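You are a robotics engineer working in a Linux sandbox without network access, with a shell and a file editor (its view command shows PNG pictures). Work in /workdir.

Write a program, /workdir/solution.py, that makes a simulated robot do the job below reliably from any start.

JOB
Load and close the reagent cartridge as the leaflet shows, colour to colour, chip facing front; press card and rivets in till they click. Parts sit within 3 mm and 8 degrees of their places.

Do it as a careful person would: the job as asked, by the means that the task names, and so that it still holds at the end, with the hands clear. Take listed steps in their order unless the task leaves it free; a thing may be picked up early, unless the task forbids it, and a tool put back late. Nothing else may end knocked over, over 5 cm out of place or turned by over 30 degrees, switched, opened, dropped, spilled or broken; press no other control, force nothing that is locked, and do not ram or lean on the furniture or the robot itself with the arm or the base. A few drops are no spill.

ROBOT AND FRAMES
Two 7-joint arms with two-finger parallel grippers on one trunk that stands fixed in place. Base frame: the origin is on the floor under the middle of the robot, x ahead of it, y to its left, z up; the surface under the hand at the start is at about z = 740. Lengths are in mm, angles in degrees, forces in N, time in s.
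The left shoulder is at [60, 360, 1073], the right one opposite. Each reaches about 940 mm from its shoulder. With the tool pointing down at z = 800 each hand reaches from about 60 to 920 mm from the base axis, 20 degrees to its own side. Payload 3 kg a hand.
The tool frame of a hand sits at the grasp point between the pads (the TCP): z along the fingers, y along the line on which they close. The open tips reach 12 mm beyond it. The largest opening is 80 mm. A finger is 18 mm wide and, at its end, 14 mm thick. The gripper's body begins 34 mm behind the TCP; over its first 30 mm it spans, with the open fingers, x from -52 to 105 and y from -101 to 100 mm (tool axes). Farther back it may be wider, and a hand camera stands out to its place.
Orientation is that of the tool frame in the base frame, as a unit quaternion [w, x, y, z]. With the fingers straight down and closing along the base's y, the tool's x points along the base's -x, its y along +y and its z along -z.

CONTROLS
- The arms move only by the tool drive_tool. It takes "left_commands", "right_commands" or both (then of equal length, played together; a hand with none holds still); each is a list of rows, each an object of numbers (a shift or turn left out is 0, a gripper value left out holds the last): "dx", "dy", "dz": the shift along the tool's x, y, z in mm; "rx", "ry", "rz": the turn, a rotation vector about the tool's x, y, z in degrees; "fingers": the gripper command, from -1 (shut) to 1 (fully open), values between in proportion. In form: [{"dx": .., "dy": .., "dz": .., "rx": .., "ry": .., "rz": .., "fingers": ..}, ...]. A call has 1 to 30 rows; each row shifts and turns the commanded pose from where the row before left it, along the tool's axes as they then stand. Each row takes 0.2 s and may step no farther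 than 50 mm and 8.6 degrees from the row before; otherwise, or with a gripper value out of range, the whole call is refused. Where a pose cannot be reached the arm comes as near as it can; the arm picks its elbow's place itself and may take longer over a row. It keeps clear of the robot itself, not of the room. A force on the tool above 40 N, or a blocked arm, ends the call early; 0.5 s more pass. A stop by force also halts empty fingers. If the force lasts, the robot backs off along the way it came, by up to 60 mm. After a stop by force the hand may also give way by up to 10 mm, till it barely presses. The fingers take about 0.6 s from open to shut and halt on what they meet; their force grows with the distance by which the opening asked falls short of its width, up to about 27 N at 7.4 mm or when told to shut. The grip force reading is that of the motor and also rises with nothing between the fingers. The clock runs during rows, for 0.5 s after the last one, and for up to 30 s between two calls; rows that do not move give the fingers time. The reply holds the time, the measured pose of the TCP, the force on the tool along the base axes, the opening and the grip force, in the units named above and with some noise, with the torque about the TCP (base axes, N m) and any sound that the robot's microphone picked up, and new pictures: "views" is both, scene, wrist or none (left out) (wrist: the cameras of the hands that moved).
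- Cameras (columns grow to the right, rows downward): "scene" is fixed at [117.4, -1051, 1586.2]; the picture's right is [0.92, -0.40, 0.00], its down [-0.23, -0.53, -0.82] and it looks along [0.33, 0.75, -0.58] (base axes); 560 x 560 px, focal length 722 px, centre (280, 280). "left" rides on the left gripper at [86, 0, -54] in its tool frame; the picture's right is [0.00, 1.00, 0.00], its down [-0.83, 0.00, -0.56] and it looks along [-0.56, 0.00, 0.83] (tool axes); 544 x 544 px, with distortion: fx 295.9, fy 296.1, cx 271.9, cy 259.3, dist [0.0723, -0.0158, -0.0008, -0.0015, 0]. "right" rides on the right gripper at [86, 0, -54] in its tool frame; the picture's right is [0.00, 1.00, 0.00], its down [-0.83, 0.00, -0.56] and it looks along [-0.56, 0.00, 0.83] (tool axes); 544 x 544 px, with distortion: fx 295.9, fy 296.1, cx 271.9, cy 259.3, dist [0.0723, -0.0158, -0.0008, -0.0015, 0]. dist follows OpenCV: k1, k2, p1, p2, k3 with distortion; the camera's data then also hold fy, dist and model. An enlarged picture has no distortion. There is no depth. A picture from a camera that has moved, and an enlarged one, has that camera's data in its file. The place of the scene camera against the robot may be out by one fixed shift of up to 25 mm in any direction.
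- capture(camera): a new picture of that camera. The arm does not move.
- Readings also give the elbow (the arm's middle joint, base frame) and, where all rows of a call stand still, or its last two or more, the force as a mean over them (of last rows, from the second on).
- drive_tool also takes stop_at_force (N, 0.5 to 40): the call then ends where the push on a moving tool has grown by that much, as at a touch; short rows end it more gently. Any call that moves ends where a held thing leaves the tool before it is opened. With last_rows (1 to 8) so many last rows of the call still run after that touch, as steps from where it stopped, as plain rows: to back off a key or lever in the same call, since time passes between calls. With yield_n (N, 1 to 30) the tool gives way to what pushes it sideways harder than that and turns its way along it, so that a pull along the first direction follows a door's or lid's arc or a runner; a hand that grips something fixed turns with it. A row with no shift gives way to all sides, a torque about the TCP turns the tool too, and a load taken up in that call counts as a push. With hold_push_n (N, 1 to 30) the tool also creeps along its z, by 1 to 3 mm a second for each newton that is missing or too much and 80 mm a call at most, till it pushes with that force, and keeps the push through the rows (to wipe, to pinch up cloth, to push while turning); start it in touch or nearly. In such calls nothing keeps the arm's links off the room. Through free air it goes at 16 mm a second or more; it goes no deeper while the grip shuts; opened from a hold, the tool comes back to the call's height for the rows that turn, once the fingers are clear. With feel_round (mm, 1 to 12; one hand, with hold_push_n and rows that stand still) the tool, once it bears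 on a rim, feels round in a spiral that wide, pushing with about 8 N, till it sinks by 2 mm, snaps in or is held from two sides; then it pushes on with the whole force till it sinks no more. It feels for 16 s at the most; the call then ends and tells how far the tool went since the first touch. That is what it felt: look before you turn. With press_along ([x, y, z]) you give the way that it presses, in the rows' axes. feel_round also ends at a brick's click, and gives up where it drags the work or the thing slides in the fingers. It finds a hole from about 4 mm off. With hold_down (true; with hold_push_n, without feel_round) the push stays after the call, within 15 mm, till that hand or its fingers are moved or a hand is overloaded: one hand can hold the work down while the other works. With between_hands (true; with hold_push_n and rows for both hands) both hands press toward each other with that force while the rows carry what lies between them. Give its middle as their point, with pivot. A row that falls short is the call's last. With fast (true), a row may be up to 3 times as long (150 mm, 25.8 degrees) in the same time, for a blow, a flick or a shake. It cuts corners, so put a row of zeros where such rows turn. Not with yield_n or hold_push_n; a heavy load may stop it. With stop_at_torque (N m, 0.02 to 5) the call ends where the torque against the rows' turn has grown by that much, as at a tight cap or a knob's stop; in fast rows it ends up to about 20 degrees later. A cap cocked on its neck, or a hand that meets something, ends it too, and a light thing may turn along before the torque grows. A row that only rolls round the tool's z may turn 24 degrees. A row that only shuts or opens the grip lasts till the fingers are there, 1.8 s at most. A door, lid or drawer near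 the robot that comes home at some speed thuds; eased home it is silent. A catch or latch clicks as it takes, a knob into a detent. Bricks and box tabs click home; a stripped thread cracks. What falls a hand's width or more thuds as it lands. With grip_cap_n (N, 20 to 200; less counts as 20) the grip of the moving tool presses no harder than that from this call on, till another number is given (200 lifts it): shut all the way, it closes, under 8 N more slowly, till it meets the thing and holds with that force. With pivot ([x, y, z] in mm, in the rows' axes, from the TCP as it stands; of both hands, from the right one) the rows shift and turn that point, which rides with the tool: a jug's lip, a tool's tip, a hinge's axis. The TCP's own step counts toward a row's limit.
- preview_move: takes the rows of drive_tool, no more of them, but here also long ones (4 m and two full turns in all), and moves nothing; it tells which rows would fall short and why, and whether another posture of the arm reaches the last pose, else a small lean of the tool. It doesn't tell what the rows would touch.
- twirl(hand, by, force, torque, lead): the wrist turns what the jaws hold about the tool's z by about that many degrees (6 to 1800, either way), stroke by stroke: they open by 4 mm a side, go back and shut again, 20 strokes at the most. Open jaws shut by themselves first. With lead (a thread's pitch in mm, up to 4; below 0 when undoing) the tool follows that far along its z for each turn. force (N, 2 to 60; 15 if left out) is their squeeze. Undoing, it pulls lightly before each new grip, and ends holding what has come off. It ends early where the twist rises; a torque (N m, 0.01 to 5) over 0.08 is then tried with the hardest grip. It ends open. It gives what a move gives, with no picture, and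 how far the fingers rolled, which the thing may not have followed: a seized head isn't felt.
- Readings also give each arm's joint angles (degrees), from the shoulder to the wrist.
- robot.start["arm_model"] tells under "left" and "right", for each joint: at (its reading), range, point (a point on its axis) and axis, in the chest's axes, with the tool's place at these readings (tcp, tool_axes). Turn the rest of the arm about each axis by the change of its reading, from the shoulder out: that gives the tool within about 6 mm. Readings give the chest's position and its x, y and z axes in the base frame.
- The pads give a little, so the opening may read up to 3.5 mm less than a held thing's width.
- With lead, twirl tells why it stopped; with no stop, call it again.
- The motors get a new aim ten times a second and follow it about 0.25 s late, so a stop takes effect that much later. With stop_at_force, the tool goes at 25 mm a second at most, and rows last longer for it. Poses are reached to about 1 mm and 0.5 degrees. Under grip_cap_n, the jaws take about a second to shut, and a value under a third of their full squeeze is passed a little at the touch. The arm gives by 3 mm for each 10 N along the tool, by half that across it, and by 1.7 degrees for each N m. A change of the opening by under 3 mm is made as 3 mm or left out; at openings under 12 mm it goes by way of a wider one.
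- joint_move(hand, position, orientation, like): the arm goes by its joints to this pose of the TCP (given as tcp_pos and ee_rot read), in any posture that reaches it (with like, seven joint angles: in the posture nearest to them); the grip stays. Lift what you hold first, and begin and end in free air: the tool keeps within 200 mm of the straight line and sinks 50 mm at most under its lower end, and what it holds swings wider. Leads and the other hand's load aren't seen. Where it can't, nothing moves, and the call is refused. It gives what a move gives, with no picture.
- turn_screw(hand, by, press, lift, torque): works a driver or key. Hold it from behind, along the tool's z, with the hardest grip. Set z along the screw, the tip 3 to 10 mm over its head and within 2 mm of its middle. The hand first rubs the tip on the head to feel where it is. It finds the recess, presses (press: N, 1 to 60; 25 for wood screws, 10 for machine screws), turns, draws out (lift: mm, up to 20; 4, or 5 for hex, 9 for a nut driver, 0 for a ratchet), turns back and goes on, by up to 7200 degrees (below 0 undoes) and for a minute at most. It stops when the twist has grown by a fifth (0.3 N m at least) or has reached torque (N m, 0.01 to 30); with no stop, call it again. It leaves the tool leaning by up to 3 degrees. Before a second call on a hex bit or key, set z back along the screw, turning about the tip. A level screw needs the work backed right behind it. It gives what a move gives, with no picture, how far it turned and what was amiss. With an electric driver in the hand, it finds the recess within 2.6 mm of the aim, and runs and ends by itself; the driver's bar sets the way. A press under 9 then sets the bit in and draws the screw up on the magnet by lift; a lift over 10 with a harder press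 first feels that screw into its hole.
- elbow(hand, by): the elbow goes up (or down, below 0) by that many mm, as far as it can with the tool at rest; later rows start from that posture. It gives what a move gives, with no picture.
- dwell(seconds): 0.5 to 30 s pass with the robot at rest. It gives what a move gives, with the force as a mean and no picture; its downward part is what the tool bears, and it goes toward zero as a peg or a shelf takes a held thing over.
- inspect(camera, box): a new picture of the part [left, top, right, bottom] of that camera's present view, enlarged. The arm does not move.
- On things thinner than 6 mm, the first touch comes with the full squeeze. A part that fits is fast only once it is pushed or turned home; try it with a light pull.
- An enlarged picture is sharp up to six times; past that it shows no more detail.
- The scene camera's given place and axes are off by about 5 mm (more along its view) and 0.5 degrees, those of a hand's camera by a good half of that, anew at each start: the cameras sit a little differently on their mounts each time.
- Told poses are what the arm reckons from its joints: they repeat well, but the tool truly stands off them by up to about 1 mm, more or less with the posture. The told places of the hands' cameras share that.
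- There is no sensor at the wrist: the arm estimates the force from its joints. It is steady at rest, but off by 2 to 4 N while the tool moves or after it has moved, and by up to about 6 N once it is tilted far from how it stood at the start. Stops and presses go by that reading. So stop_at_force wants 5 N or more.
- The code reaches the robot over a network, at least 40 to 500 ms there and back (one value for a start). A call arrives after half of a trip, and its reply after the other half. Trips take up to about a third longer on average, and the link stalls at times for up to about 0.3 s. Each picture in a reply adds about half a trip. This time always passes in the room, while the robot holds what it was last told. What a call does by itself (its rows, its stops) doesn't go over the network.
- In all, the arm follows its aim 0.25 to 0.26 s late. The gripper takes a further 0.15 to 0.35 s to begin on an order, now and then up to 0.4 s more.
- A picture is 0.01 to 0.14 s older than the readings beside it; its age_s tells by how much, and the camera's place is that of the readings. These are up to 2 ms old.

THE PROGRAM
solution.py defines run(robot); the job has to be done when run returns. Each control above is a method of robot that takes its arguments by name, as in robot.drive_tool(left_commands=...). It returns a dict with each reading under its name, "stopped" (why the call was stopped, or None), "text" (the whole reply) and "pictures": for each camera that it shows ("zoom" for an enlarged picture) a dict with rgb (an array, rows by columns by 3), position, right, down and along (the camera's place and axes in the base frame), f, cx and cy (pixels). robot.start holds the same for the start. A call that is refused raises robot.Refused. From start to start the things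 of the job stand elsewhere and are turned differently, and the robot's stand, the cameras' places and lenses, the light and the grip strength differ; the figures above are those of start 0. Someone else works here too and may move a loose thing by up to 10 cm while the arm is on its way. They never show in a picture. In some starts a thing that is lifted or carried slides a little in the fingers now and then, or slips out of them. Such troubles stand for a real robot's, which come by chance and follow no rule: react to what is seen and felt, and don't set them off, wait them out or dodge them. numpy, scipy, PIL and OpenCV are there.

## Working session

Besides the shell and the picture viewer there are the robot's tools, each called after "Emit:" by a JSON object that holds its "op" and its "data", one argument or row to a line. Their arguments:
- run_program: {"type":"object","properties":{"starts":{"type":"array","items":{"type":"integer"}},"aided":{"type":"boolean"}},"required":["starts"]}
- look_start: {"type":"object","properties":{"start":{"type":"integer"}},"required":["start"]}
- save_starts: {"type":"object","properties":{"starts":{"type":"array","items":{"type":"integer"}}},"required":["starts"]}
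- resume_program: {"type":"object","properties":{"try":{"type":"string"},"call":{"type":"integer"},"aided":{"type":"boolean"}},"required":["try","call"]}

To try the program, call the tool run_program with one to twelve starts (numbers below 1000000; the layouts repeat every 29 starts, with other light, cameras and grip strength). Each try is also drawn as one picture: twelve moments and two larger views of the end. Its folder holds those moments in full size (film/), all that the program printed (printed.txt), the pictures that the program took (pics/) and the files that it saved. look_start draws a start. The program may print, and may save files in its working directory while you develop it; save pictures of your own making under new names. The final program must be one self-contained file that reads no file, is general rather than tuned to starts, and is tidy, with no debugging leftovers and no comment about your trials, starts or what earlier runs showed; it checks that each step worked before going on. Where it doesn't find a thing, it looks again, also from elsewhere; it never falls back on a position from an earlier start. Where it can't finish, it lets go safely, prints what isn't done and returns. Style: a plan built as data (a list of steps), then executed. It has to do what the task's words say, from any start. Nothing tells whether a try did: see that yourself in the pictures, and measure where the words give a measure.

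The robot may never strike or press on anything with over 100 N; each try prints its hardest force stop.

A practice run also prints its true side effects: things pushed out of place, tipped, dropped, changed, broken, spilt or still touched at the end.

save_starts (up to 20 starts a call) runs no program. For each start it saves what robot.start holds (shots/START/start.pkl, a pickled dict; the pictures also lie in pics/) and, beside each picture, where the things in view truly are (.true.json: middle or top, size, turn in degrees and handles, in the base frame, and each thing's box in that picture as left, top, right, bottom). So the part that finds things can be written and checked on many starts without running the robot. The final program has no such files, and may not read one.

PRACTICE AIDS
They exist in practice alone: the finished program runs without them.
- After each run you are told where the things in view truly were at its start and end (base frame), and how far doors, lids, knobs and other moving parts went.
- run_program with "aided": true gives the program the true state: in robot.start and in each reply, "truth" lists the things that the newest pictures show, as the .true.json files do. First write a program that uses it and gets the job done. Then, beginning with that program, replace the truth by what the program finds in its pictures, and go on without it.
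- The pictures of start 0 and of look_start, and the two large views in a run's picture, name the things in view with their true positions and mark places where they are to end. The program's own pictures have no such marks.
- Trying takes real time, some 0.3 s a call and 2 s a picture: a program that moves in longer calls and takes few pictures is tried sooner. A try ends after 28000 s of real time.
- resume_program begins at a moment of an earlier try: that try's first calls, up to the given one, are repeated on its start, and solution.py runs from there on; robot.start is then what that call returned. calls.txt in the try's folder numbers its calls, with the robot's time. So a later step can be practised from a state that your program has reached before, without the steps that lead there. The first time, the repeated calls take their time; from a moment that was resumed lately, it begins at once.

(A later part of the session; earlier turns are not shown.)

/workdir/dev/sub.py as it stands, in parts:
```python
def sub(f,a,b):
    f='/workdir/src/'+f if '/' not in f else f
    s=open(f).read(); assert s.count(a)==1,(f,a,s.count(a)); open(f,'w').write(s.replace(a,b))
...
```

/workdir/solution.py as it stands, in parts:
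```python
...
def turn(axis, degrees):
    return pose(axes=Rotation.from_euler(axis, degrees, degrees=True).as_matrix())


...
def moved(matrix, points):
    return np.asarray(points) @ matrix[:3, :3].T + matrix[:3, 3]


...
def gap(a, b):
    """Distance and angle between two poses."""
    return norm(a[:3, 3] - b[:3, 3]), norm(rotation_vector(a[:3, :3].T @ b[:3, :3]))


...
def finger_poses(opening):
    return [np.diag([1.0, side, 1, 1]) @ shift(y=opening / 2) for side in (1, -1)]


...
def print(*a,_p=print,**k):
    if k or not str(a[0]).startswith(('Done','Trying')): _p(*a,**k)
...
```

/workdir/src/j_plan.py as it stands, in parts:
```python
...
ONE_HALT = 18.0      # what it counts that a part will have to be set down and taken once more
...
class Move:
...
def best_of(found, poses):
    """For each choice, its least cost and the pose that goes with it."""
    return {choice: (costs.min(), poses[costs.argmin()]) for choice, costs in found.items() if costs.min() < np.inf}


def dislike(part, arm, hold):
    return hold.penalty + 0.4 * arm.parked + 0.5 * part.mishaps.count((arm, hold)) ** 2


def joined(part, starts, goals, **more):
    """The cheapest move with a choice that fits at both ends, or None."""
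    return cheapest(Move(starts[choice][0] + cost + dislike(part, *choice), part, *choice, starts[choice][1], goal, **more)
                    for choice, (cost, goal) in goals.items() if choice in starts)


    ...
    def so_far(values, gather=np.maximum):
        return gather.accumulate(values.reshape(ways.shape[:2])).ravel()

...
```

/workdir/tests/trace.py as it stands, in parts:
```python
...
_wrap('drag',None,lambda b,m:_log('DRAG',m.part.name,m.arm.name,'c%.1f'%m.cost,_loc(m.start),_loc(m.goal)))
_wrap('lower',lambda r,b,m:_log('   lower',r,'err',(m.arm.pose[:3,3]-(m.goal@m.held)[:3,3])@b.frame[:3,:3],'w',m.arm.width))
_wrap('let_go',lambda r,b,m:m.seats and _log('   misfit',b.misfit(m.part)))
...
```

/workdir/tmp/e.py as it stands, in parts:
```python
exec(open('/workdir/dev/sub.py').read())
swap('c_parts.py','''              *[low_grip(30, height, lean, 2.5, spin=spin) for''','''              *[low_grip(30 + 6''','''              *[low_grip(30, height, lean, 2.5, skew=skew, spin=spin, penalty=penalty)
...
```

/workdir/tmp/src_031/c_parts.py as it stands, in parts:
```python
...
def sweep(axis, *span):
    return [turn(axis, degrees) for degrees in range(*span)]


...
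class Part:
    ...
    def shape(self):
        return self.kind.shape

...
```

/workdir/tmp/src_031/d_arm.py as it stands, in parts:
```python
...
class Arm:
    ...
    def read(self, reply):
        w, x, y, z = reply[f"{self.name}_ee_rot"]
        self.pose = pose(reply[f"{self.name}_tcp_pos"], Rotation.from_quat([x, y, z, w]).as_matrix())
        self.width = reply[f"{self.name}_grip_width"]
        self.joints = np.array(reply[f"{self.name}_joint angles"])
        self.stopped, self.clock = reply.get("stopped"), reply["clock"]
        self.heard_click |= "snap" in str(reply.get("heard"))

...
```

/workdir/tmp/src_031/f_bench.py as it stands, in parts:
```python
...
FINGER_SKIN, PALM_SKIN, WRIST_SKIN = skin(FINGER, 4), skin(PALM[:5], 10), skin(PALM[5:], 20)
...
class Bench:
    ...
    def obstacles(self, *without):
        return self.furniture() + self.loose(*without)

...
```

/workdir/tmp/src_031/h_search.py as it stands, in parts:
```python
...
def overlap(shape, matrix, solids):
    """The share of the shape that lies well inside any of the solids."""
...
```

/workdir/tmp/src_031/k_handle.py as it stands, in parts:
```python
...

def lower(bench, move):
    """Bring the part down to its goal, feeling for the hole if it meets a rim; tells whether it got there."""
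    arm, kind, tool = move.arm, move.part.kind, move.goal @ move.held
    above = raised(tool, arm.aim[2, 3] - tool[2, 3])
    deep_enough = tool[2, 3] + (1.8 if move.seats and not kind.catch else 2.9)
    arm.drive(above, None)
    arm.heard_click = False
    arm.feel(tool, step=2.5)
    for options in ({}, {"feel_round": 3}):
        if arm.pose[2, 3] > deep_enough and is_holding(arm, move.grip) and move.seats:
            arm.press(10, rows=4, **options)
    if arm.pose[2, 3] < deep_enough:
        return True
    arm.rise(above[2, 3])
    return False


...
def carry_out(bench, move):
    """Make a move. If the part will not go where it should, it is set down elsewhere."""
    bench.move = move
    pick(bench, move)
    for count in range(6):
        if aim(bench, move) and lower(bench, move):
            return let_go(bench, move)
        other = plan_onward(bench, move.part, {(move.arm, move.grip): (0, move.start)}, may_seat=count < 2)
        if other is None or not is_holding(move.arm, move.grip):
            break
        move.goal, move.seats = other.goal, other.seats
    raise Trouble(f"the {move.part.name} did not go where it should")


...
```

```bash
cd /workdir && python3 dev/build.py && python3 - <<'E'
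import ast,re,collections
s=open('solution.py').read(); t=ast.parse(s)
words=collections.Counter(re.findall(r'[A-Za-z_]\w*',s))
defs=set()
for n in ast.walk(t):
    if isinstance(n,(ast.FunctionDef,ast.ClassDef)): defs.add(n.name)
    if isinstance(n,(ast.Import,ast.ImportFrom)): defs|={(a.asname or a.name) for a in n.names}
for n in t.body:
    if isinstance(n,ast.Assign): defs|={x.id for tt in n.targets for x in ast.walk(tt) if isinstance(x,ast.Name)}
used={n.id for n in ast.walk(t) if isinstance(n,ast.Name) and isinstance(n.ctx,ast.Load)}|{n.attr for n in ast.walk(t) if isinstance(n,ast.Attribute) and isinstance(n.ctx,ast.Load)}
print('unused',sorted(defs-used))
print('attrs only stored',{n.attr for n in ast.walk(t) if isinstance(n,ast.Attribute) and isinstance(n.ctx,ast.Store)}-used)
import builtins
allst={n.id for n in ast.walk(t) if isinstance(n,ast.Name) and isinstance(n.ctx,ast.Store)}|{a.arg for a in ast.walk(t) if isinstance(a,ast.arg)}|defs|set(dir(builtins))
for f in ast.walk(t):
    if isinstance(f,ast.FunctionDef):
        st={n.id for n in ast.walk(f) if isinstance(n,ast.Name) and isinstance(n.ctx,ast.Store)}|{a.arg for a in ast.walk(f) if isinstance(a,ast.arg)}
        ld={n.id for n in ast.walk(f) if isinstance(n,ast.Name) and isinstance(n.ctx,ast.Load)}
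        if st-ld-{'_','self'}: print(f.name,'unused local',st-ld-{'_','self'})
        if f.col_offset==0 and ld-st-defs-set(dir(builtins)): print(f.name,'undefined',ld-st-defs-set(dir(builtins)))
L=s.splitlines(); print([(i+1,len(l)) for i,l in enumerate(L) if len(l)>120])
E
cat src/a_base.py src/g_setup.py; sed -n '1,/def call/p' src/d_arm.py; sed -n '/def picture/,$p' src/d_arm.py
```

```text
2235 lines
unused ['__init__', 'run']
attrs only stored set()
lower unused local {'bench'}
attempt undefined {'trouble'}
run undefined {'trouble'}
[(424, 124), (448, 121), (467, 127), (468, 126), (719, 124), (923, 121), (1204, 121), (1316, 126), (1320, 124), (1471, 123), (1472, 122), (1508, 121), (1509, 121), (1547, 124), (1568, 122), (1723, 123), (1755, 121), (1801, 126), (1812, 122), (1869, 122), (1901, 122), (1902, 124)]
"""Load and close the reagent cartridge.

Lengths are in mm, angles in degrees unless a name says otherwise, poses are 4 x 4 matrices.
"""
import itertools
from contextlib import contextmanager, suppress
from dataclasses import dataclass, field
from functools import cache, cached_property

import cv2
import numpy as np
from numpy.linalg import inv, norm
from scipy.optimize import linear_sum_assignment, linprog
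from scipy.spatial.transform import Rotation


class Trouble(Exception):
    """A step did not work out; the text says what was seen or felt."""


# ---------------------------------------------------------------- poses

UP = np.array([0.0, 0.0, 1.0])


def pose(position=(0, 0, 0), axes=np.eye(3)):
    matrix = np.eye(4)
    matrix[:3, :3], matrix[:3, 3] = axes, position
    return matrix


def shift(x=0.0, y=0.0, z=0.0):
    return pose((x, y, z))


def turn(axis, degrees):
    return pose(axes=Rotation.from_euler(axis, degrees, degrees=True).as_matrix())


def raised(matrix, height):
    return shift(z=height) @ matrix


def moved(matrix, points):
    return np.asarray(points) @ matrix[:3, :3].T + matrix[:3, 3]


def unit(vectors):
    return vectors / np.maximum(norm(vectors, axis=-1, keepdims=True), 1e-9)


def rotation_vector(axes):
    return Rotation.from_matrix(axes).as_rotvec(degrees=True)


def angle(a, b):
    return np.degrees(np.arccos(np.clip(unit(a) @ unit(b), -1, 1)))


def heading(vector):
    return np.degrees(np.arctan2(vector[1], vector[0]))


def gap(a, b):
    """Distance and angle between two poses."""
    return norm(a[:3, 3] - b[:3, 3]), norm(rotation_vector(a[:3, :3].T @ b[:3, :3]))


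def between(a, b, share):
    part = Rotation.from_rotvec(share * rotation_vector(a[:3, :3].T @ b[:3, :3]), degrees=True)
    return pose(a[:3, 3] + share * (b[:3, 3] - a[:3, 3]), a[:3, :3] @ part.as_matrix())


def nudged(matrix, change, pivot):
    """The pose after a small shift (change[:3]) and turn (change[3:], radians) about the pivot."""
    axes = Rotation.from_rotvec(change[3:]).as_matrix()
    return pose(pivot + change[:3] - axes @ pivot, axes) @ matrix


FINGERS_DOWN = turn("y", 180)


# ---------------------------------------------------------------- finding the cartridge and the leaflet

def chroma(rgb):
    """The colour apart from its brightness: about 1 long where it is vivid."""
    rgb = np.asarray(rgb, "f4")
    mean = rgb.mean(-1, keepdims=True)
    colour = (rgb - mean) / (mean + 30)
    return colour / np.hypot(norm(colour, axis=-1, keepdims=True), 0.25)


def match_rings(picture):
    """Where the eight colour rings fit the picture best: how well (about 0.7 if they are there), and the pose."""
    cell, middle = 2.0, np.array([54.0, 0.0, WELL_TOP])
    height = TABLE_HEIGHT + MAT_THICKNESS + WELL_TOP
    plane = np.stack(np.meshgrid(np.arange(300, 1100, cell), np.arange(-800, 800, cell), [height]), -1)[:, :, 0]
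    colours = chroma(sample(picture.rgb, picture.project(plane)[0])) * picture.shows(plane)[..., None]
    colours -= cv2.blur(colours, (41, 41))
    best = (0.0, None)
    for yaw in range(-135, -44, 3):
        stencil = np.zeros((81, 81, 3), "f4")
        for colour, well in WELLS.items():
            centre = moved(turn("z", yaw), [*well, WELL_TOP] - middle)[:2] / cell + 40
            cv2.circle(stencil, np.rint(centre).astype(int).tolist(), 5, chroma(RING_COLOURS[colour]).tolist(), 3)
        scores = cv2.matchTemplate(colours.astype("f4"), stencil, cv2.TM_CCORR) / (stencil ** 2).sum()
        row, column = np.unravel_index(scores.argmax(), scores.shape)
        if scores[row, column] > best[0]:
            best = scores[row, column], pose(plane[row + 40, column + 40]) @ turn("z", yaw) @ shift(*-middle)
    return best


def find_cartridge(bench, pictures):
    """The cartridge's rough pose, from where the hands stand or else from further places along the table."""
    score, frame = max(map(match_rings, pictures), key=lambda match: match[0])
    for x, y in itertools.product((560, 680), (-200, 150, -500, 450)):
        if score < 0.42:
            score, frame = match_rings(bench.look(np.array([x, y, TABLE_HEIGHT + 60]), 400, distance=380))
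    if score < 0.42:
        raise Trouble("the cartridge is nowhere to be seen")
    return frame


def calibrate(arm, shape, frame, views, pads):
    """Fit the way the camera sits on the hand to a picture of the pads and views of a shape near that pose.

    Gives the shape's pose and the share of the edges that agree with it.
    """
    starts = [frame @ shift(u, v) @ turn("z", yaw) for u, v, yaw in itertools.product((-8, 0, 8), (-8, 0, 8), (-1, 1))]
    singles = [max((fit(shape, start, [view], spread([9, 9, 5], [0.4, 0.4, 3]), reaches=(7, 4, 2, 1), slack=0.01)
                    for start in starts), key=lambda single: single.quality).pose for view in views]
    frame, count = singles[0], 12 + 3 * len(views)
    total = np.r_[np.zeros(12), np.ravel([single[:3, 3] - frame[:3, 3] for single in singles])]
    total[2] = frame[2, 3] - TABLE_HEIGHT - MAT_THICKNESS
    frame = pose(frame[:3, 3]) @ turn("z", heading(frame[:3, 0]))
    information = np.eye(count) / 0.4 ** 2
    information[:6, :6], information[6:12, 6:12] = spread([30, 30, 1], [0.1, 0.1, 5]), spread([4] * 3, [0.4] * 3)
    for reach in (3, 2.5, 2, 1.5, 1, 0.6):
        pieces = []
        for index, picture in enumerate(views + [pads] * (reach <= 2)):
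            if picture is not pads:
                drift = slice(12 + 3 * index, 15 + 3 * index)
                points, normals, _ = picture.outline(shape, shift(*total[drift]) @ frame, [])
                rows = np.zeros((len(points), count))
                rows[:, :3] = rows[:, drift] = normals
                rows[:, 3:6] = np.cross(points - frame[:3, 3], normals)
            else:
                sides = [PAD.outline(picture.tool @ matrix, picture.eye) for matrix in finger_poses(picture.opening)]
                points, normals, _ = map(np.concatenate, zip(*sides))
                rows = np.zeros((len(points), count))
            axes = picture.camera[:3, :3]
            rows[:, 6:12] = -np.c_[normals @ axes, np.cross(points - picture.eye, normals) @ axes]
            pieces.append((rows, *picture.find_edges(points, normals, reach)))
        rows, offsets, clear = map(np.concatenate, zip(*pieces))
        tolerance = 0.15 + reach / 8
        change = robust_solve(rows, offsets, clear, tolerance, information, -information @ total)
        frame, total = nudged(frame, change[:6], frame[:3, 3]), total + change
        arm.correction = arm.correction @ nudged(np.eye(4), change[6:12], np.zeros(3))
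    return frame, float(np.mean(clear * np.exp(-0.5 * ((rows @ change - offsets) / tolerance) ** 2)))


def find_leaflet(bench, pictures):
    """The leaflet's pose: where its lower rim is brightest against what lies around it. None if it is not seen."""
    rim = np.array([(x, 0, 0, -1) for x in range(-200, 201, 20)]
                   + [(211.5 * side, z, side, 0) for side in (-1, 1) for z in range(20, 160, 15)], float)
    sides = [moved(turn("x", -30), np.insert(rim[:, :2] + step * rim[:, 2:], 1, 0, axis=1)) for step in (-9, 9)]
    places = itertools.product(range(-250, 251, 12), range(88, 260, 7), range(-24, 25, 3))
    poses = np.array([bench.frame @ shift(u, v, -MAT_THICKNESS) @ turn("z", yaw) for u, v, yaw in places])
    inside, outside = (carried(poses, points) for points in sides)
    contrast, views = np.zeros((2, *inside.shape[:2]))
    for picture in pictures:
        if picture.shows(inside[::50]).any():
            grey = cv2.blur(picture.tones.mean(2), (5, 5))
            light, dark = (sample(grey, picture.project(points)[0]) for points in (inside, outside))
            seen = picture.shows(inside) & picture.shows(outside)
            contrast += seen * np.clip((light - dark) / 70, -0.3, 1)
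            views += seen
    scores = (contrast / (views + 0.5)).mean(1)
    if scores.max() > 0.2:
        prior = spread([15, 15, 0.5], [0.1, 0.1, 3])
        return fit(LEAFLET, poses[scores.argmax()], pictures, prior, reaches=(12, 6, 3), slack=1, pivot=np.zeros(3)).pose
    return None


def calibrate_arm(bench, arm):
    """Learn how the arm's camera sits, on the cartridge or else on the rack at its side; gives the pictures."""
    arm.set_opening(50)
    arm.drive(None, None)
    pads = arm.picture(arm.pose[:3, 3], 48)
    arm.set_opening(80)
    rack = (-245, -150, 16) if arm.name == "left" else (245, -75, 20)
    for shape, middle, swing in ((CARTRIDGE, (0, 0, 40), 80), (CARTRIDGE, (0, 0, 40), 55), (FIXTURES, rack, 70)):
        views = []
        for roll in (0, -swing, swing):
            with suppress(Trouble):
                views.append(bench.look(bench.point(*middle), 140, roll, arm=arm))
                if shape is CARTRIDGE and not bench.hands and len(views) == 1:
                    score, frame = match_rings(views[0])
                    bench.frame = frame if score > 0.42 else bench.frame
        if len(views) == 3:
            arm.correction = np.eye(4)
            frame, agreement = calibrate(arm, shape, bench.frame, views, pads)
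            if agreement > 0.65:
                if not bench.hands:
                    bench.frame = frame
                arm.frame = frame if shape is CARTRIDGE else bench.frame
                bench.hands.append(arm)
                return views
    return []


def set_up(bench):
    """Find the cartridge and the leaflet, and fit the hands' cameras."""
    pictures = [Picture(bench.robot.start["pictures"][arm.name], arm) for arm in bench.arms]
    bench.frame = find_cartridge(bench, pictures)
    bench.leaflet = bench.frame @ shift(0, 90, -MAT_THICKNESS)
    bench.hands = []
    for arm in sorted(bench.arms, key=lambda arm: norm(arm.shoulder - bench.frame[:3, 3])):
        pictures += calibrate_arm(bench, arm)
    if not bench.hands:
        raise Trouble("the cartridge does not show clearly in the hands' cameras")
    bench.album = pictures


# ---------------------------------------------------------------- arms

ROW_KEYS = ("dx", "dy", "dz", "rx", "ry", "rz", "fingers")
GRIP_FORCE = 20.0        # N; the parts are of thin plastic


def tool_heading(tool):
    """The hand's turn about the upright, 0 with the camera toward the robot."""
    return np.degrees(np.arctan2(-tool[..., 0, 1], tool[..., 1, 1]))


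def line(start, end, step):
    """Poses from the start to the end, each within one row of the one before."""
    distance, turned_by = gap(start, end)
    count = int(max(distance / step, turned_by / 8.4)) + 1
    return [between(start, end, (index + 1) / count) for index in range(count)]


class Arm:
    """One arm with its gripper and camera."""

    def __init__(self, robot, name):
        self.robot, self.name = robot, name
        start, model = robot.start, robot.start["arm_model"][name]
        chest = pose(start["chest position"], np.transpose(start["chest axes"]))
        self.joint_points = moved(chest, model["point"])
        self.joint_axes = unit(np.array(model["axis"]) @ chest[:3, :3].T)
        self.zero_joints, self.limits = np.array(model["at"]), np.array(model["range"]).T
        self.zero_tool = chest @ pose(model["tcp"], Rotation.from_matrix(np.transpose(model["tool_axes"])).as_matrix())
        self.shoulder = self.joint_points[0]
        self.heard_click = False         # since it was last cleared
        self.read(start)
        self.aim, self.opening = self.pose, 80.0
        self.mount = inv(pose(self.pose[:3, 3], self.zero_tool[:3, :3])) @ camera_pose(start["pictures"][name])
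        self.lens = start["pictures"][name]
        self.correction = np.eye(4)      # of the camera's told pose, in its own axes
        self.frame = None                # the cartridge's pose as this arm reckons it
        self.parked = False

    def read(self, reply):
        w, x, y, z = reply[f"{self.name}_ee_rot"]
        self.pose = pose(reply[f"{self.name}_tcp_pos"], Rotation.from_quat([x, y, z, w]).as_matrix())
        self.width = reply[f"{self.name}_grip_width"]
        self.joints = np.array(reply[f"{self.name}_joint angles"])
        self.stopped, self.clock = reply.get("stopped"), reply["clock"]
        self.heard_click |= "snap" in str(reply.get("heard"))

    @property
    def is_loaded(self):
        return self.opening == 0 and self.width > 1.5 and "left the tool" not in str(self.stopped)

    def is_at(self, target):
        distance, turned_by = gap(self.pose, target)
        return distance < 4 and turned_by < 2

    def kinematics(self, joints):
        """For rows of joint angles: the tool's poses, and a point and the direction of each joint's axis."""
        axes, origin = np.tile(np.eye(3), (len(joints), 1, 1)), 0
        points, directions = [], []
        for point, axis, turns in zip(self.joint_points, self.joint_axes, np.radians(joints - self.zero_joints).T):
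            points.append(origin + axes @ point)
            directions.append(axes @ axis)
            cross, turns = np.cross(np.eye(3), axis), turns[:, None, None]
            axes = axes @ (np.eye(3) + np.sin(turns) * cross + (1 - np.cos(turns)) * (cross @ cross))
            origin = points[-1] - axes @ point
        links = np.tile(np.eye(4), (len(joints), 1, 1))
        links[:, :3, :3], links[:, :3, 3] = axes, origin
        return links @ self.zero_tool, np.stack(points, 1), np.stack(directions, 1)

    def bearing(self, tools):
        """The direction of the tool as seen from the shoulder."""
        return heading((tools[..., :3, 3] - self.shoulder).T)

    def roll(self, tools):
        """The last joint's angle if the tool pointed down."""
        middle = self.limits[:, 6].mean()
        roll = np.sign(self.joint_axes[6, 2]) * (tool_heading(tools) - self.bearing(tools))
        return (roll - middle + 180) % 360 - 180 + middle

    def upright(self, position, roll):
        """The pose with the fingers straight down and the last joint at that angle, or near its limit."""
        roll = np.clip(roll, *(self.limits[:, 6] + [8, -8]))
        turned_by = self.bearing(pose(position)) + np.sign(self.joint_axes[6, 2]) * roll
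        return pose(position) @ turn("z", turned_by) @ FINGERS_DOWN

    def route(self, target, step):
        """Poses, a row apart, that lead to the target, with the fingers down for any long way or turn."""
        first, last = self.roll(self.aim), self.roll(target)
        first += 360 * np.round((self.joints[6] - first) / 360)
        distance, turned_by = gap(self.aim, target)
        corners = [self.aim, target]
        if distance > 150 or turned_by > 40 or abs(last - first) > 60:
            count = 2 + int(abs(last - first) / 60)
            places = np.linspace(self.aim[:3, 3], target[:3, 3], count)
            corners[1:1] = map(self.upright, places, np.linspace(first, last, count))
        return np.array([self.aim] + [tool for a, b in zip(corners, corners[1:]) for tool in line(a, b, step)])

    def drawn_in(self, tools):
        """The poses, drawn toward the shoulder by as much as they would overstretch the arm."""
        elbow, wrist = self.joint_points[3:5]
        longest = norm(elbow - self.shoulder) + norm(wrist - elbow) - 6
        *aside, back = moved(inv(self.zero_tool), wrist)
        way = tools[:, :3, 3] + back * tools[:, :3, 2] - self.shoulder
        length = np.hypot((way * tools[:, :3, 2]).sum(1), norm(np.cross(way, tools[:, :3, 2]), axis=1) - norm(aside))
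        tools = tools.copy()
        tools[:, :2, 3] -= 1.1 * np.maximum(length - longest, 0)[:, None] * unit(way[:, :2])
        return tools

    def postures(self, tools):
        """For each pose: the joint angles, how awkward they are (inf: out of reach), and points of the forearm."""
        joints = np.tile([0.0, 25, 0, 110, 0, 45, 0], (len(tools), 1))
        joints[:, 0] = self.bearing(tools) * np.sign(self.joint_axes[0, 2])
        joints[:, 6] = self.roll(tools)
        low, high = self.limits
        for _ in range(22):
            reached, points, directions = self.kinematics(joints)
            shifts = (tools[:, :3, 3] - reached[:, :3, 3]) / 300
            turns = np.cross(reached[:, :3, :3], tools[:, :3, :3], axis=1).sum(2) / 2
            error = np.c_[shifts, turns]
            size = norm(error, axis=1)
            error *= np.minimum(1, 0.3 / (size + 1e-9))[:, None]
            columns = np.concatenate([np.cross(directions, reached[:, None, :3, 3] - points) / 300, directions], 2)
            ease = np.radians(np.maximum(low + 25 - joints, 0) - np.maximum(joints - high + 25, 0)) * 0.3
            ease[:, 2] -= 0.04 * np.radians(joints[:, 2])
            wanted = error - np.einsum("nji,nj->ni", columns, ease)
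            gram = columns.transpose(0, 2, 1) @ columns + 2e-3 * np.eye(6)
            joints = joints + np.degrees(ease + (columns @ np.linalg.solve(gram, wanted[..., None]))[..., 0])
            joints = np.clip(joints, low, high)
        room = np.minimum(joints - low, high - joints)
        room[:, 3] = np.minimum(room[:, 3] + 5, joints[:, 3] - 36)
        awkward = (np.maximum(1 - room / 35, 0) ** 2).sum(1) * 3 + (joints[:, 2] / 70) ** 2
        awkward[(size > 0.01) | (room.min(1) < 6)] = np.inf
        shares = np.linspace(0, 1, 6)[None, :, None]
        return joints, awkward, points[:, 4:5] * (1 - shares) + points[:, 3:4] * shares

    def call(self, rows, **options):
    def picture(self, target=None, radius=None):
        """A picture of the ball of that radius about the target, or of all that the camera sees."""
        size = self.lens["rgb"].shape[0]
        half, middle = size / 2, np.full(2, size / 2)
        if target is not None:
            point = moved(inv(self.pose @ self.mount @ self.correction), target)
            flat = point[:2] / point[2]
            half = np.clip(self.lens["f"] * radius * norm(point) / point[2] ** 2, size / 12, size / 2)
            middle = flat * (1 + self.lens["dist"][0] * (flat @ flat)) * self.lens["f"] + [self.lens["cx"], self.lens["cy"]]
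        side = 2 * int(half)
        left, top = np.clip(middle - side / 2, 0, size - side).astype(int).tolist()
        reply = self.robot.inspect(camera=self.name, box=[left, top, left + side, top + side])
        return Picture(reply["pictures"]["zoom"], self)
```

```bash
cd /workdir && grep -n -E '^.{121,}$' src/*.py
```

```text
src/c_parts.py:70:TANKS = Kind(TANK, 180, [UPRIGHT, ON_SIDE, ON_EDGE], sweep("x", 0, 91, 13) + sweep("y", 12, 91, 13), sweep("x", 0, 360, 90),
src/c_parts.py:94:                for height, lean, skew, penalty in ((32, 59, 0, 0), (30, 70, 0, 1), (32, 42, 180, 1), (35.5, 42, 180, 2),
src/c_parts.py:113:CAP_TINTS = {"red": (1.0, 0.28, 0.23), "orange": (1.14, 0.66, 0.23), "yellow": (1.12, 0.98, 0.23), "green": (0.26, 0.76, 0.43),
src/c_parts.py:114:             "blue": (0.23, 0.54, 0.94), "purple": (0.57, 0.35, 0.88), "pink": (1.1, 0.67, 0.86), "brown": (0.63, 0.42, 0.22)}
src/d_arm.py:216:            middle = flat * (1 + self.lens["dist"][0] * (flat @ flat)) * self.lens["f"] + [self.lens["cx"], self.lens["cy"]]
src/f_bench.py:13:    pieces = [(moved(matrix, FINGER_SKIN), 0.7) for matrix in finger_poses(opening)] + [(PALM_SKIN, 4), (WRIST_SKIN, 14)]
src/g_setup.py:101:        return fit(LEAFLET, poses[scores.argmax()], pictures, prior, reaches=(12, 6, 3), slack=1, pivot=np.zeros(3)).pose
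src/h_search.py:71:            scores = sum(np.array([edges.scores(own, shape, attitude, xs[columns], ys[rows]) for attitude in attitudes], "f4")
src/h_search.py:75:    return best_first((float(best[row, column]), maps[0].plane @ shift(xs[column], ys[row]) @ attitudes[which[row, column]])
src/h_search.py:226:            others = loose + [solid for fits, _ in sightings if fits[0].quality > 0.66 for solid in shape.at(fits[0].pose)]
src/h_search.py:227:            if overlap(shape, guess, others) > 0.3 or any(np.all(np.less(gap(guess, other), (4, 20))) for other in tried):
src/h_search.py:263:    """Search the pictures for the parts whose place is not known, at rest on those heights; tells which are in doubt."""
src/h_search.py:264:    maps = [EdgeMap(picture, *footprint(picture, bench.frame[2, 3] + level)) for picture in pictures for level in levels]
src/i_watch.py:31:    """Tell by a closer look whether a part is there and which way round; a tie goes to the least turn since it was lost."""
src/i_watch.py:52:    pictures = scan(bench, [bench.point(*last_seen(bench, part), WELL_TOP)], (-130, -45, 45, 130), 90 + part.shape.radius)
src/j_plan.py:95:    return cheapest(Move(starts[choice][0] + cost + dislike(part, *choice), part, *choice, starts[choice][1], goal, **more)
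src/j_plan.py:127:    return [(poses[index] @ sweep("z", 0, 360, 180), 11 - min(ways[index], 240) / 30) for index in np.argsort(-ways)[:6]]
src/j_plan.py:173:    present = min(cost + dislike(part, *choice) + remaining.get(choice, 2 * ONE_HALT) for choice, (cost, _) in starts.items())
src/j_plan.py:184:        moves.append(joined(part, starts, best_of({choice: row + cost + onward for choice, row in drops.items()}, poses)))
src/j_plan.py:241:    found = best_of(holds(bench, start[None], list(itertools.product(bench.hands, tips)), bench.obstacles(part)), [start])
src/j_plan.py:273:            onward[which] = np.min([onward[which], *[row + 3 * hold.penalty for (_, hold), row in found.items()]], axis=0)
src/j_plan.py:274:    goals = {choice: so_far(row) + costs + onward for choice, row in holds(bench, poses, starts, obstacles + snags).items()}
```

```bash
cd /workdir && cp solution.py tmp/before_wrap.py && python3 - <<'E'
exec(open('/workdir/dev/sub.py').read())
def br(f,a,b,n): sub(f,a+' '+b,a+'\n'+' '*n+b)
br('c_parts.py','sweep("y", 12, 91, 13),','sweep("x", 0, 360, 90),',13)
sub('c_parts.py','''(32, 42, 180, 1), (35.5, 42, 180, 2),
                                                    (4, 121, 180, 2), (4, 132, 0, 2), (20, 65, 0, 2), (16, 115, 180, 2))''','''(32, 42, 180, 1),
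                                                    (35.5, 42, 180, 2), (4, 121, 180, 2), (4, 132, 0, 2),
                                                    (20, 65, 0, 2), (16, 115, 180, 2))''')
sub('c_parts.py','''0.23), "green": (0.26, 0.76, 0.43),
             "blue": (0.23, 0.54, 0.94), "purple": (0.57, 0.35, 0.88), "pink"''','''0.23),
             "green": (0.26, 0.76, 0.43), "blue": (0.23, 0.54, 0.94), "purple": (0.57, 0.35, 0.88),
             "pink"''')
sub('d_arm.py','''middle = flat * (1 + self.lens["dist"][0] * (flat @ flat)) * self.lens["f"] + [self.lens["cx"], self.lens["cy"]]''','''middle = (flat * (1 + self.lens["dist"][0] * (flat @ flat)) * self.lens["f"]
                      + [self.lens["cx"], self.lens["cy"]])''')
sub('f_bench.py','''    pieces = [(moved(matrix, FINGER_SKIN), 0.7) for matrix in finger_poses(opening)] + [(PALM_SKIN, 4), (WRIST_SKIN, 14)]''','''    pieces = ([(moved(matrix, FINGER_SKIN), 0.7) for matrix in finger_poses(opening)]
              + [(PALM_SKIN, 4), (WRIST_SKIN, 14)])''')
br('g_setup.py','reaches=(12, 6, 3), slack=1,','pivot=np.zeros(3)).pose',19)
br('h_search.py','xs[columns], ys[rows])','for attitude in attitudes]',35)
br('h_search.py','(float(best[row, column]),','maps[0].plane',23)
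br('h_search.py','if fits[0].quality > 0.66','for solid in shape.at',30)
sub('h_search.py','''if overlap(shape, guess, others) > 0.3 or any(np.all(np.less(gap(guess, other), (4, 20))) for other in tried):''','''if (overlap(shape, guess, others) > 0.3
                    or any(np.all(np.less(gap(guess, other), (4, 20))) for other in tried)):''')
sub('h_search.py','for the parts whose place is not known, at rest','for the missing parts, at rest')
br('h_search.py','bench.frame[2, 3] + level))','for picture in pictures for level',12)
sub('i_watch.py','a tie goes to the least turn since it was lost.','a tie goes to the least turn.')
br('i_watch.py','(-130, -45, 45, 130),','90 + part.shape.radius',20)
br('j_plan.py','dislike(part, *choice), part, *choice,','starts[choice][1]',25)
br('j_plan.py','240) / 30)','for index in np.argsort',12)
br('j_plan.py','2 * ONE_HALT)','for choice, (cost, _) in starts',18)
br('j_plan.py','moves.append(joined(part, starts,','best_of({choice: row + cost',28)
br('j_plan.py','tips)), bench.obstacles(part)),','[start])',20)
br('j_plan.py','in found.items()]],','axis=0)',35)
br('j_plan.py','so_far(row) + costs + onward','for choice, row',13)
E
python3 dev/build.py; python3 - <<'E'
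import ast
def d(f):
    t=ast.parse(open(f).read())
    for n in ast.walk(t):
        if isinstance(n,ast.FunctionDef) and ast.get_docstring(n): n.body=n.body[1:]
    return ast.dump(t)
print('same code',d('/workdir/solution.py')==d('/workdir/tmp/before_wrap.py'))
E
sed -i 's/def lower(bench, move)/def lower(move)/; s/and lower(bench, move)/and lower(move)/' src/k_handle.py
sed -i "s/_wrap('lower',lambda r,b,m:_log('   lower',r,'err',(m.arm.pose\[:3,3\]-(m.goal@m.held)\[:3,3\])@b.frame/_wrap('lower',lambda r,m:_log('   lower',r,'err',(m.arm.pose[:3,3]-(m.goal@m.held)[:3,3])@_S['b'].frame/" tests/trace.py; grep -n "lower" tests/trace.py src/*.py | cut -c1-140
python3 dev/build.py; grep -c -E '^.{121,}$' solution.py; grep -n -i -E "open\(|pickle|truth|start [0-9]|trial|layout|debug" solution.py; cp solution.py tmp/solution_032.py
```

```text
2254 lines
same code True
tests/trace.py:77:_wrap('lower',lambda r,m:_log('   lower',r,'err',(m.arm.pose[:3,3]-(m.goal@m.held)[:3,3])@_S['b'].frame[:3,:3],'w',m.arm.w
src/f_bench.py:184:            tools = np.array([self.viewpoint(candidate, target, distance + farther, roll + aside, slant + lower)
src/f_bench.py:185:                              for aside, farther, lower in offsets])
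src/g_setup.py:83:    """The leaflet's pose: where its lower rim is brightest against what lies around it. None if it is not seen."""
src/j_plan.py:253:    The part and the fingertips may sink on their way, so lower things that it does not lie on count as raised.
src/k_handle.py:97:def lower(move):
src/k_handle.py:144:        if aim(bench, move) and lower(move):
2254 lines
0
```

Emit:
{"op": "run_program", "data": {
  "starts": [1000,1001,1002,1003,1004,1005]
}}

```text
start 1000: the program ran to its end; ended at 1266 s after 547 calls; force stops 0; side effects: none; picture: runs/032_start1000/film.png
truly, at the start (base frame, mm): red reagent vial middle [589.0, -370.0, 767.0], turned 35.0 degrees; orange reagent vial middle [716.0, -238.0, 775.0], turned -120.0 degrees; yellow reagent vial middle [785.0, -202.0, 775.0], turned -83.0 degrees; green reagent vial middle [694.0, -409.0, 767.0], turned -94.0 degrees; blue reagent vial middle [623.0, -190.0, 777.0], turned -87.0 degrees; purple reagent vial middle [635.0, -357.0, 767.0], turned -174.0 degrees; pink reagent vial middle [768.0, -369.0, 748.0], turned -170.0 degrees; brown reagent vial middle [727.0, -177.0, 775.0], turned 150.0 degrees; teal buffer tank middle [670.0, 381.0, 754.0], turned -162.0 degrees; black buffer tank middle [772.0, 222.0, 775.0], turned -75.0 degrees; cream buffer tank middle [755.0, 376.0, 754.0], turned 62.0 degrees; white pooled library tube middle [608.0, 171.0, 772.0], turned -87.0 degrees; cartridge cover middle [569.0, -11.0, 760.0], turned -87.0 degrees; green chip card middle [604.0, 256.0, 766.0], turned -87.0 degrees; push rivet middle [546.0, 372.0, 748.0], turned -175.0 degrees; push rivet middle [560.0, 289.0, 757.0], turned 124.0 degrees
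truly, at the end (base frame, mm): red reagent vial middle [739.0, -14.0, 780.0], turned 32.0 degrees; orange reagent vial middle [741.0, -42.0, 780.0], turned -117.0 degrees; yellow reagent vial middle [742.0, -69.0, 780.0], turned -103.0 degrees; green reagent vial middle [743.0, -98.0, 780.0], turned 70.0 degrees; blue reagent vial middle [686.0, -16.0, 780.0], turned 17.0 degrees; purple reagent vial middle [687.0, -45.0, 780.0], turned -22.0 degrees; pink reagent vial middle [688.0, -72.0, 780.0], turned 94.0 degrees; brown reagent vial middle [689.0, -100.0, 780.0], turned 122.0 degrees; teal buffer tank middle [722.0, 91.0, 780.0], turned -87.0 degrees; black buffer tank middle [723.0, 57.0, 780.0], turned -88.0 degrees; cream buffer tank middle [724.0, 23.0, 780.0], turned -87.0 degrees; white pooled library tube middle [672.0, 83.0, 785.0], turned -87.0 degrees; cartridge cover middle [712.0, -3.0, 821.0], turned -87.0 degrees; green chip card middle [672.0, 37.0, 786.0], turned -86.0 degrees; push rivet middle [745.0, -123.0, 813.0], turned -75.0 degrees; push rivet middle [746.0, 120.0, 813.0], turned 112.0 degrees
Done: find the cartridge.
Done: find the parts.
Done: clear the space behind the cartridge.
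Done: load the tanks.
Done: load the back row of vials.
Done: load the front row of vials.
Done: press in the card and load the tube.
Done: check the load.
Done: put on the cover.
Done: press in the rivets.
Done: check the cover and the rivets.
Done: take the hands away.

start 1001: the program ran to its end; ended at 837 s after 425 calls; force stops 0; side effects: none; picture: runs/032_start1001/film.png
truly, at the start (base frame, mm): red reagent vial middle [619.0, -358.0, 767.0], turned 75.0 degrees; orange reagent vial middle [707.0, -131.0, 775.0], turned 169.0 degrees; yellow reagent vial middle [708.0, -170.0, 775.0], turned 148.0 degrees; green reagent vial middle [756.0, -215.0, 775.0], turned 127.0 degrees; blue reagent vial middle [763.0, -174.0, 775.0], turned -101.0 degrees; purple reagent vial middle [774.0, -260.0, 775.0], turned 100.0 degrees; pink reagent vial middle [620.0, -314.0, 767.0], turned 16.0 degrees; brown reagent vial middle [755.0, -131.0, 775.0], turned 15.0 degrees; teal buffer tank middle [614.0, 348.0, 775.0], turned -161.0 degrees; black buffer tank middle [696.0, 216.0, 775.0], turned 91.0 degrees; cream buffer tank middle [707.0, 343.0, 775.0], turned -47.0 degrees; white pooled library tube middle [597.0, 189.0, 770.0], turned 179.0 degrees; cartridge cover middle [561.0, 32.0, 760.0], turned -84.0 degrees; green chip card middle [579.0, 300.0, 766.0], turned -84.0 degrees; push rivet middle [558.0, 406.0, 749.0], turned -71.0 degrees; push rivet middle [756.0, 293.0, 757.0], turned -67.0 degrees
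truly, at the end (base frame, mm): red reagent vial middle [730.0, 38.0, 780.0], turned 62.0 degrees; orange reagent vial middle [733.0, 10.0, 780.0], turned 165.0 degrees; yellow reagent vial middle [736.0, -18.0, 780.0], turned 164.0 degrees; green reagent vial middle [739.0, -46.0, 780.0], turned 136.0 degrees; blue reagent vial middle [676.0, 32.0, 780.0], turned -114.0 degrees; purple reagent vial middle [679.0, 4.0, 780.0], turned 154.0 degrees; pink reagent vial middle [682.0, -24.0, 780.0], turned 15.0 degrees; brown reagent vial middle [685.0, -52.0, 780.0], turned 31.0 degrees; teal buffer tank middle [706.0, 142.0, 780.0], turned -84.0 degrees; black buffer tank middle [710.0, 108.0, 780.0], turned 96.0 degrees; cream buffer tank middle [714.0, 74.0, 780.0], turned -84.0 degrees; white pooled library tube middle [657.0, 131.0, 785.0], turned -114.0 degrees; cartridge cover middle [702.0, 46.0, 821.0], turned -84.0 degrees; green chip card middle [660.0, 85.0, 786.0], turned -84.0 degrees; push rivet middle [650.0, 163.0, 813.0], turned 114.0 degrees; push rivet middle [687.0, -76.0, 813.0], turned -170.0 degrees
Done: find the cartridge.
Done: find the parts.
Done: clear the space behind the cartridge.
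Done: load the tanks.
Done: load the back row of vials.
Done: load the front row of vials.
Done: press in the card and load the tube.
Done: check the load.
Done: put on the cover.
Done: press in the rivets.
Done: check the cover and the rivets.
Done: take the hands away.

start 1002: the program ran to its end; ended at 985 s after 462 calls; force stops 0; side effects: none; picture: runs/032_start1002/film.png
truly, at the start (base frame, mm): red reagent vial middle [520.0, -604.0, 748.0], turned 155.0 degrees; orange reagent vial middle [638.0, -434.0, 775.0], turned -147.0 degrees; yellow reagent vial middle [706.0, -377.0, 775.0], turned 25.0 degrees; green reagent vial middle [640.0, -490.0, 775.0], turned -179.0 degrees; blue reagent vial middle [553.0, -380.0, 777.0], turned -96.0 degrees; purple reagent vial middle [573.0, -566.0, 767.0], turned -112.0 degrees; pink reagent vial middle [543.0, -566.0, 748.0], turned 4.0 degrees; brown reagent vial middle [650.0, -398.0, 775.0], turned 177.0 degrees; teal buffer tank middle [682.0, 56.0, 775.0], turned 2.0 degrees; black buffer tank middle [823.0, 60.0, 767.0], turned -176.0 degrees; cream buffer tank middle [762.0, 111.0, 775.0], turned 98.0 degrees; white pooled library tube middle [652.0, -9.0, 770.0], turned 143.0 degrees; cartridge cover middle [526.0, -194.0, 760.0], turned -96.0 degrees; green chip card middle [600.0, 65.0, 766.0], turned -96.0 degrees; push rivet middle [574.0, 60.0, 757.0], turned 97.0 degrees; push rivet middle [569.0, 93.0, 757.0], turned -27.0 degrees
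truly, at the end (base frame, mm): red reagent vial middle [694.0, -224.0, 780.0], turned -40.0 degrees; orange reagent vial middle [691.0, -251.0, 780.0], turned -121.0 degrees; yellow reagent vial middle [688.0, -279.0, 780.0], turned 60.0 degrees; green reagent vial middle [685.0, -307.0, 780.0], turned 171.0 degrees; blue reagent vial middle [640.0, -218.0, 780.0], turned 40.0 degrees; purple reagent vial middle [637.0, -246.0, 780.0], turned -84.0 degrees; pink reagent vial middle [634.0, -274.0, 780.0], turned -172.0 degrees; brown reagent vial middle [631.0, -302.0, 780.0], turned -172.0 degrees; teal buffer tank middle [692.0, -117.0, 780.0], turned -96.0 degrees; black buffer tank middle [689.0, -151.0, 780.0], turned 84.0 degrees; cream buffer tank middle [685.0, -185.0, 780.0], turned 84.0 degrees; white pooled library tube middle [642.0, -118.0, 785.0], turned -155.0 degrees; cartridge cover middle [668.0, -209.0, 821.0], turned -96.0 degrees; green chip card middle [635.0, -163.0, 786.0], turned -96.0 degrees; push rivet middle [721.0, -93.0, 813.0], turned 111.0 degrees; push rivet middle [641.0, -84.0, 813.0], turned -50.0 degrees
Done: find the cartridge.
Done: find the parts.
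Done: clear the space behind the cartridge.
Done: load the tanks.
Done: load the back row of vials.
Done: load the front row of vials.
Done: press in the card and load the tube.
Done: check the load.
Done: put on the cover.
Trying again: the front left rivet does not show where it should be.
Done: press in the rivets.
Done: check the cover and the rivets.
Done: take the hands away.

start 1003: the program ran to its end; ended at 1220 s after 502 calls; force stops 0; side effects: none; picture: runs/032_start1003/film.png
truly, at the start (base frame, mm): red reagent vial middle [745.0, -257.0, 775.0], turned 96.0 degrees; orange reagent vial middle [698.0, -179.0, 775.0], turned -55.0 degrees; yellow reagent vial middle [704.0, -225.0, 775.0], turned 2.0 degrees; green reagent vial middle [685.0, -270.0, 775.0], turned -150.0 degrees; blue reagent vial middle [748.0, -192.0, 775.0], turned 167.0 degrees; purple reagent vial middle [583.0, -395.0, 767.0], turned -165.0 degrees; pink reagent vial middle [609.0, -283.0, 777.0], turned -88.0 degrees; brown reagent vial middle [650.0, -240.0, 777.0], turned -88.0 degrees; teal buffer tank middle [502.0, 359.0, 767.0], turned -75.0 degrees; black buffer tank middle [738.0, 208.0, 775.0], turned -23.0 degrees; cream buffer tank middle [597.0, 307.0, 775.0], turned -90.0 degrees; white pooled library tube middle [645.0, 188.0, 770.0], turned -118.0 degrees; cartridge cover middle [555.0, -19.0, 760.0], turned -88.0 degrees; green chip card middle [595.0, 248.0, 766.0], turned -88.0 degrees; push rivet middle [747.0, 312.0, 756.0], turned -126.0 degrees; push rivet middle [622.0, 380.0, 749.0], turned -160.0 degrees
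truly, at the end (base frame, mm): red reagent vial middle [726.0, -26.0, 780.0], turned 83.0 degrees; orange reagent vial middle [727.0, -54.0, 780.0], turned -30.0 degrees; yellow reagent vial middle [727.0, -82.0, 780.0], turned 18.0 degrees; green reagent vial middle [728.0, -110.0, 780.0], turned -163.0 degrees; blue reagent vial middle [672.0, -27.0, 780.0], turned 178.0 degrees; purple reagent vial middle [672.0, -55.0, 780.0], turned -151.0 degrees; pink reagent vial middle [673.0, -83.0, 780.0], turned -74.0 degrees; brown reagent vial middle [674.0, -111.0, 780.0], turned 77.0 degrees; teal buffer tank middle [710.0, 80.0, 780.0], turned -88.0 degrees; black buffer tank middle [711.0, 46.0, 780.0], turned -88.0 degrees; cream buffer tank middle [712.0, 12.0, 780.0], turned -88.0 degrees; white pooled library tube middle [660.0, 73.0, 785.0], turned -80.0 degrees; cartridge cover middle [698.0, -14.0, 821.0], turned -89.0 degrees; green chip card middle [659.0, 27.0, 786.0], turned -88.0 degrees; push rivet middle [655.0, 106.0, 813.0], turned 130.0 degrees; push rivet middle [730.0, -134.0, 813.0], turned -145.0 degrees
Done: find the cartridge.
Done: find the parts.
Done: clear the space behind the cartridge.
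Done: load the tanks.
Done: load the back row of vials.
Done: load the front row of vials.
Done: press in the card and load the tube.
Done: check the load.
Done: put on the cover.
Trying again: the fingers are 0 mm apart where the front left rivet should be between them.
Trying again: the fingers met something on their way to the front right rivet.
Done: press in the rivets.
Done: check the cover and the rivets.
Done: take the hands away.

start 1004: the program ran to its end; ended at 1123 s after 484 calls; force stops 0; side effects: none; picture: runs/032_start1004/film.png
truly, at the start (base frame, mm): red reagent vial middle [565.0, -423.0, 767.0], turned 176.0 degrees; orange reagent vial middle [751.0, -180.0, 775.0], turned -179.0 degrees; yellow reagent vial middle [654.0, -227.0, 775.0], turned -2.0 degrees; green reagent vial middle [650.0, -387.0, 767.0], turned -7.0 degrees; blue reagent vial middle [687.0, -245.0, 775.0], turned 93.0 degrees; purple reagent vial middle [526.0, -415.0, 767.0], turned -22.0 degrees; pink reagent vial middle [505.0, -380.0, 767.0], turned 176.0 degrees; brown reagent vial middle [616.0, -245.0, 777.0], turned -92.0 degrees; teal buffer tank middle [632.0, 392.0, 767.0], turned 14.0 degrees; black buffer tank middle [681.0, 207.0, 775.0], turned 24.0 degrees; cream buffer tank middle [689.0, 303.0, 775.0], turned 7.0 degrees; white pooled library tube middle [623.0, 166.0, 770.0], turned 80.0 degrees; cartridge cover middle [522.0, -26.0, 760.0], turned 82.0 degrees; green chip card middle [595.0, 245.0, 766.0], turned -92.0 degrees; push rivet middle [751.0, 250.0, 756.0], turned 160.0 degrees; push rivet middle [547.0, 354.0, 749.0], turned -137.0 degrees
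truly, at the end (base frame, mm): red reagent vial middle [707.0, -35.0, 780.0], turned -133.0 degrees; orange reagent vial middle [706.0, -63.0, 780.0], turned 164.0 degrees; yellow reagent vial middle [704.0, -91.0, 780.0], turned 100.0 degrees; green reagent vial middle [703.0, -119.0, 780.0], turned -10.0 degrees; blue reagent vial middle [652.0, -33.0, 780.0], turned 77.0 degrees; purple reagent vial middle [652.0, -61.0, 780.0], turned 142.0 degrees; pink reagent vial middle [651.0, -89.0, 780.0], turned 173.0 degrees; brown reagent vial middle [649.0, -117.0, 780.0], turned 29.0 degrees; teal buffer tank middle [698.0, 71.0, 780.0], turned -92.0 degrees; black buffer tank middle [697.0, 37.0, 780.0], turned 88.0 degrees; cream buffer tank middle [695.0, 3.0, 780.0], turned -92.0 degrees; white pooled library tube middle [648.0, 67.0, 785.0], turned 32.0 degrees; cartridge cover middle [680.0, -22.0, 821.0], turned -92.0 degrees; green chip card middle [644.0, 21.0, 786.0], turned -92.0 degrees; push rivet middle [703.0, -144.0, 813.0], turned -77.0 degrees; push rivet middle [647.0, -142.0, 813.0], turned -163.0 degrees
Done: find the cartridge.
Done: find the parts.
Done: clear the space behind the cartridge.
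Done: load the tanks.
Done: load the back row of vials.
Done: load the front row of vials.
Trying again: no grip fits on the library tube.
Done: press in the card and load the tube.
Done: check the load.
Done: put on the cover.
Done: press in the rivets.
Done: check the cover and the rivets.
Done: take the hands away.

start 1005: the program ran to its end; ended at 925 s after 451 calls; force stops 0; side effects: none; picture: runs/032_start1005/film.png
truly, at the start (base frame, mm): red reagent vial middle [635.0, -333.0, 775.0], turned -30.0 degrees; orange reagent vial middle [543.0, -291.0, 777.0], turned -97.0 degrees; yellow reagent vial middle [681.0, -269.0, 775.0], turned 58.0 degrees; green reagent vial middle [573.0, -440.0, 767.0], turned -26.0 degrees; blue reagent vial middle [701.0, -309.0, 775.0], turned -20.0 degrees; purple reagent vial middle [452.0, -433.0, 767.0], turned -165.0 degrees; pink reagent vial middle [608.0, -385.0, 775.0], turned 123.0 degrees; brown reagent vial middle [638.0, -236.0, 775.0], turned -20.0 degrees; teal buffer tank middle [557.0, 333.0, 767.0], turned 129.0 degrees; black buffer tank middle [768.0, 123.0, 775.0], turned 173.0 degrees; cream buffer tank middle [731.0, 280.0, 772.0], turned -147.0 degrees; white pooled library tube middle [615.0, 109.0, 770.0], turned 1.0 degrees; cartridge cover middle [524.0, -63.0, 760.0], turned -97.0 degrees; green chip card middle [602.0, 194.0, 766.0], turned -97.0 degrees; push rivet middle [605.0, 326.0, 749.0], turned -85.0 degrees; push rivet middle [668.0, 294.0, 748.0], turned 147.0 degrees
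truly, at the end (base frame, mm): red reagent vial middle [692.0, -95.0, 780.0], turned 67.0 degrees; orange reagent vial middle [688.0, -123.0, 780.0], turned -33.0 degrees; yellow reagent vial middle [684.0, -151.0, 780.0], turned 143.0 degrees; green reagent vial middle [681.0, -179.0, 780.0], turned 31.0 degrees; blue reagent vial middle [638.0, -89.0, 780.0], turned 156.0 degrees; purple reagent vial middle [634.0, -116.0, 780.0], turned -21.0 degrees; pink reagent vial middle [631.0, -145.0, 780.0], turned 151.0 degrees; brown reagent vial middle [628.0, -172.0, 780.0], turned -36.0 degrees; teal buffer tank middle [691.0, 11.0, 780.0], turned 83.0 degrees; black buffer tank middle [687.0, -23.0, 780.0], turned 83.0 degrees; cream buffer tank middle [683.0, -57.0, 780.0], turned 83.0 degrees; white pooled library tube middle [641.0, 12.0, 785.0], turned -15.0 degrees; cartridge cover middle [666.0, -81.0, 821.0], turned -97.0 degrees; green chip card middle [633.0, -34.0, 786.0], turned -97.0 degrees; push rivet middle [623.0, -197.0, 813.0], turned 113.0 degrees; push rivet middle [679.0, -204.0, 813.0], turned 173.0 degrees
Done: find the cartridge.
Done: find the parts.
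Done: clear the space behind the cartridge.
Done: load the tanks.
Done: load the back row of vials.
Done: load the front row of vials.
Done: press in the card and load the tube.
Done: check the load.
Done: put on the cover.
Done: press in the rivets.
Done: check the cover and the rivets.
Done: take the hands away.
```

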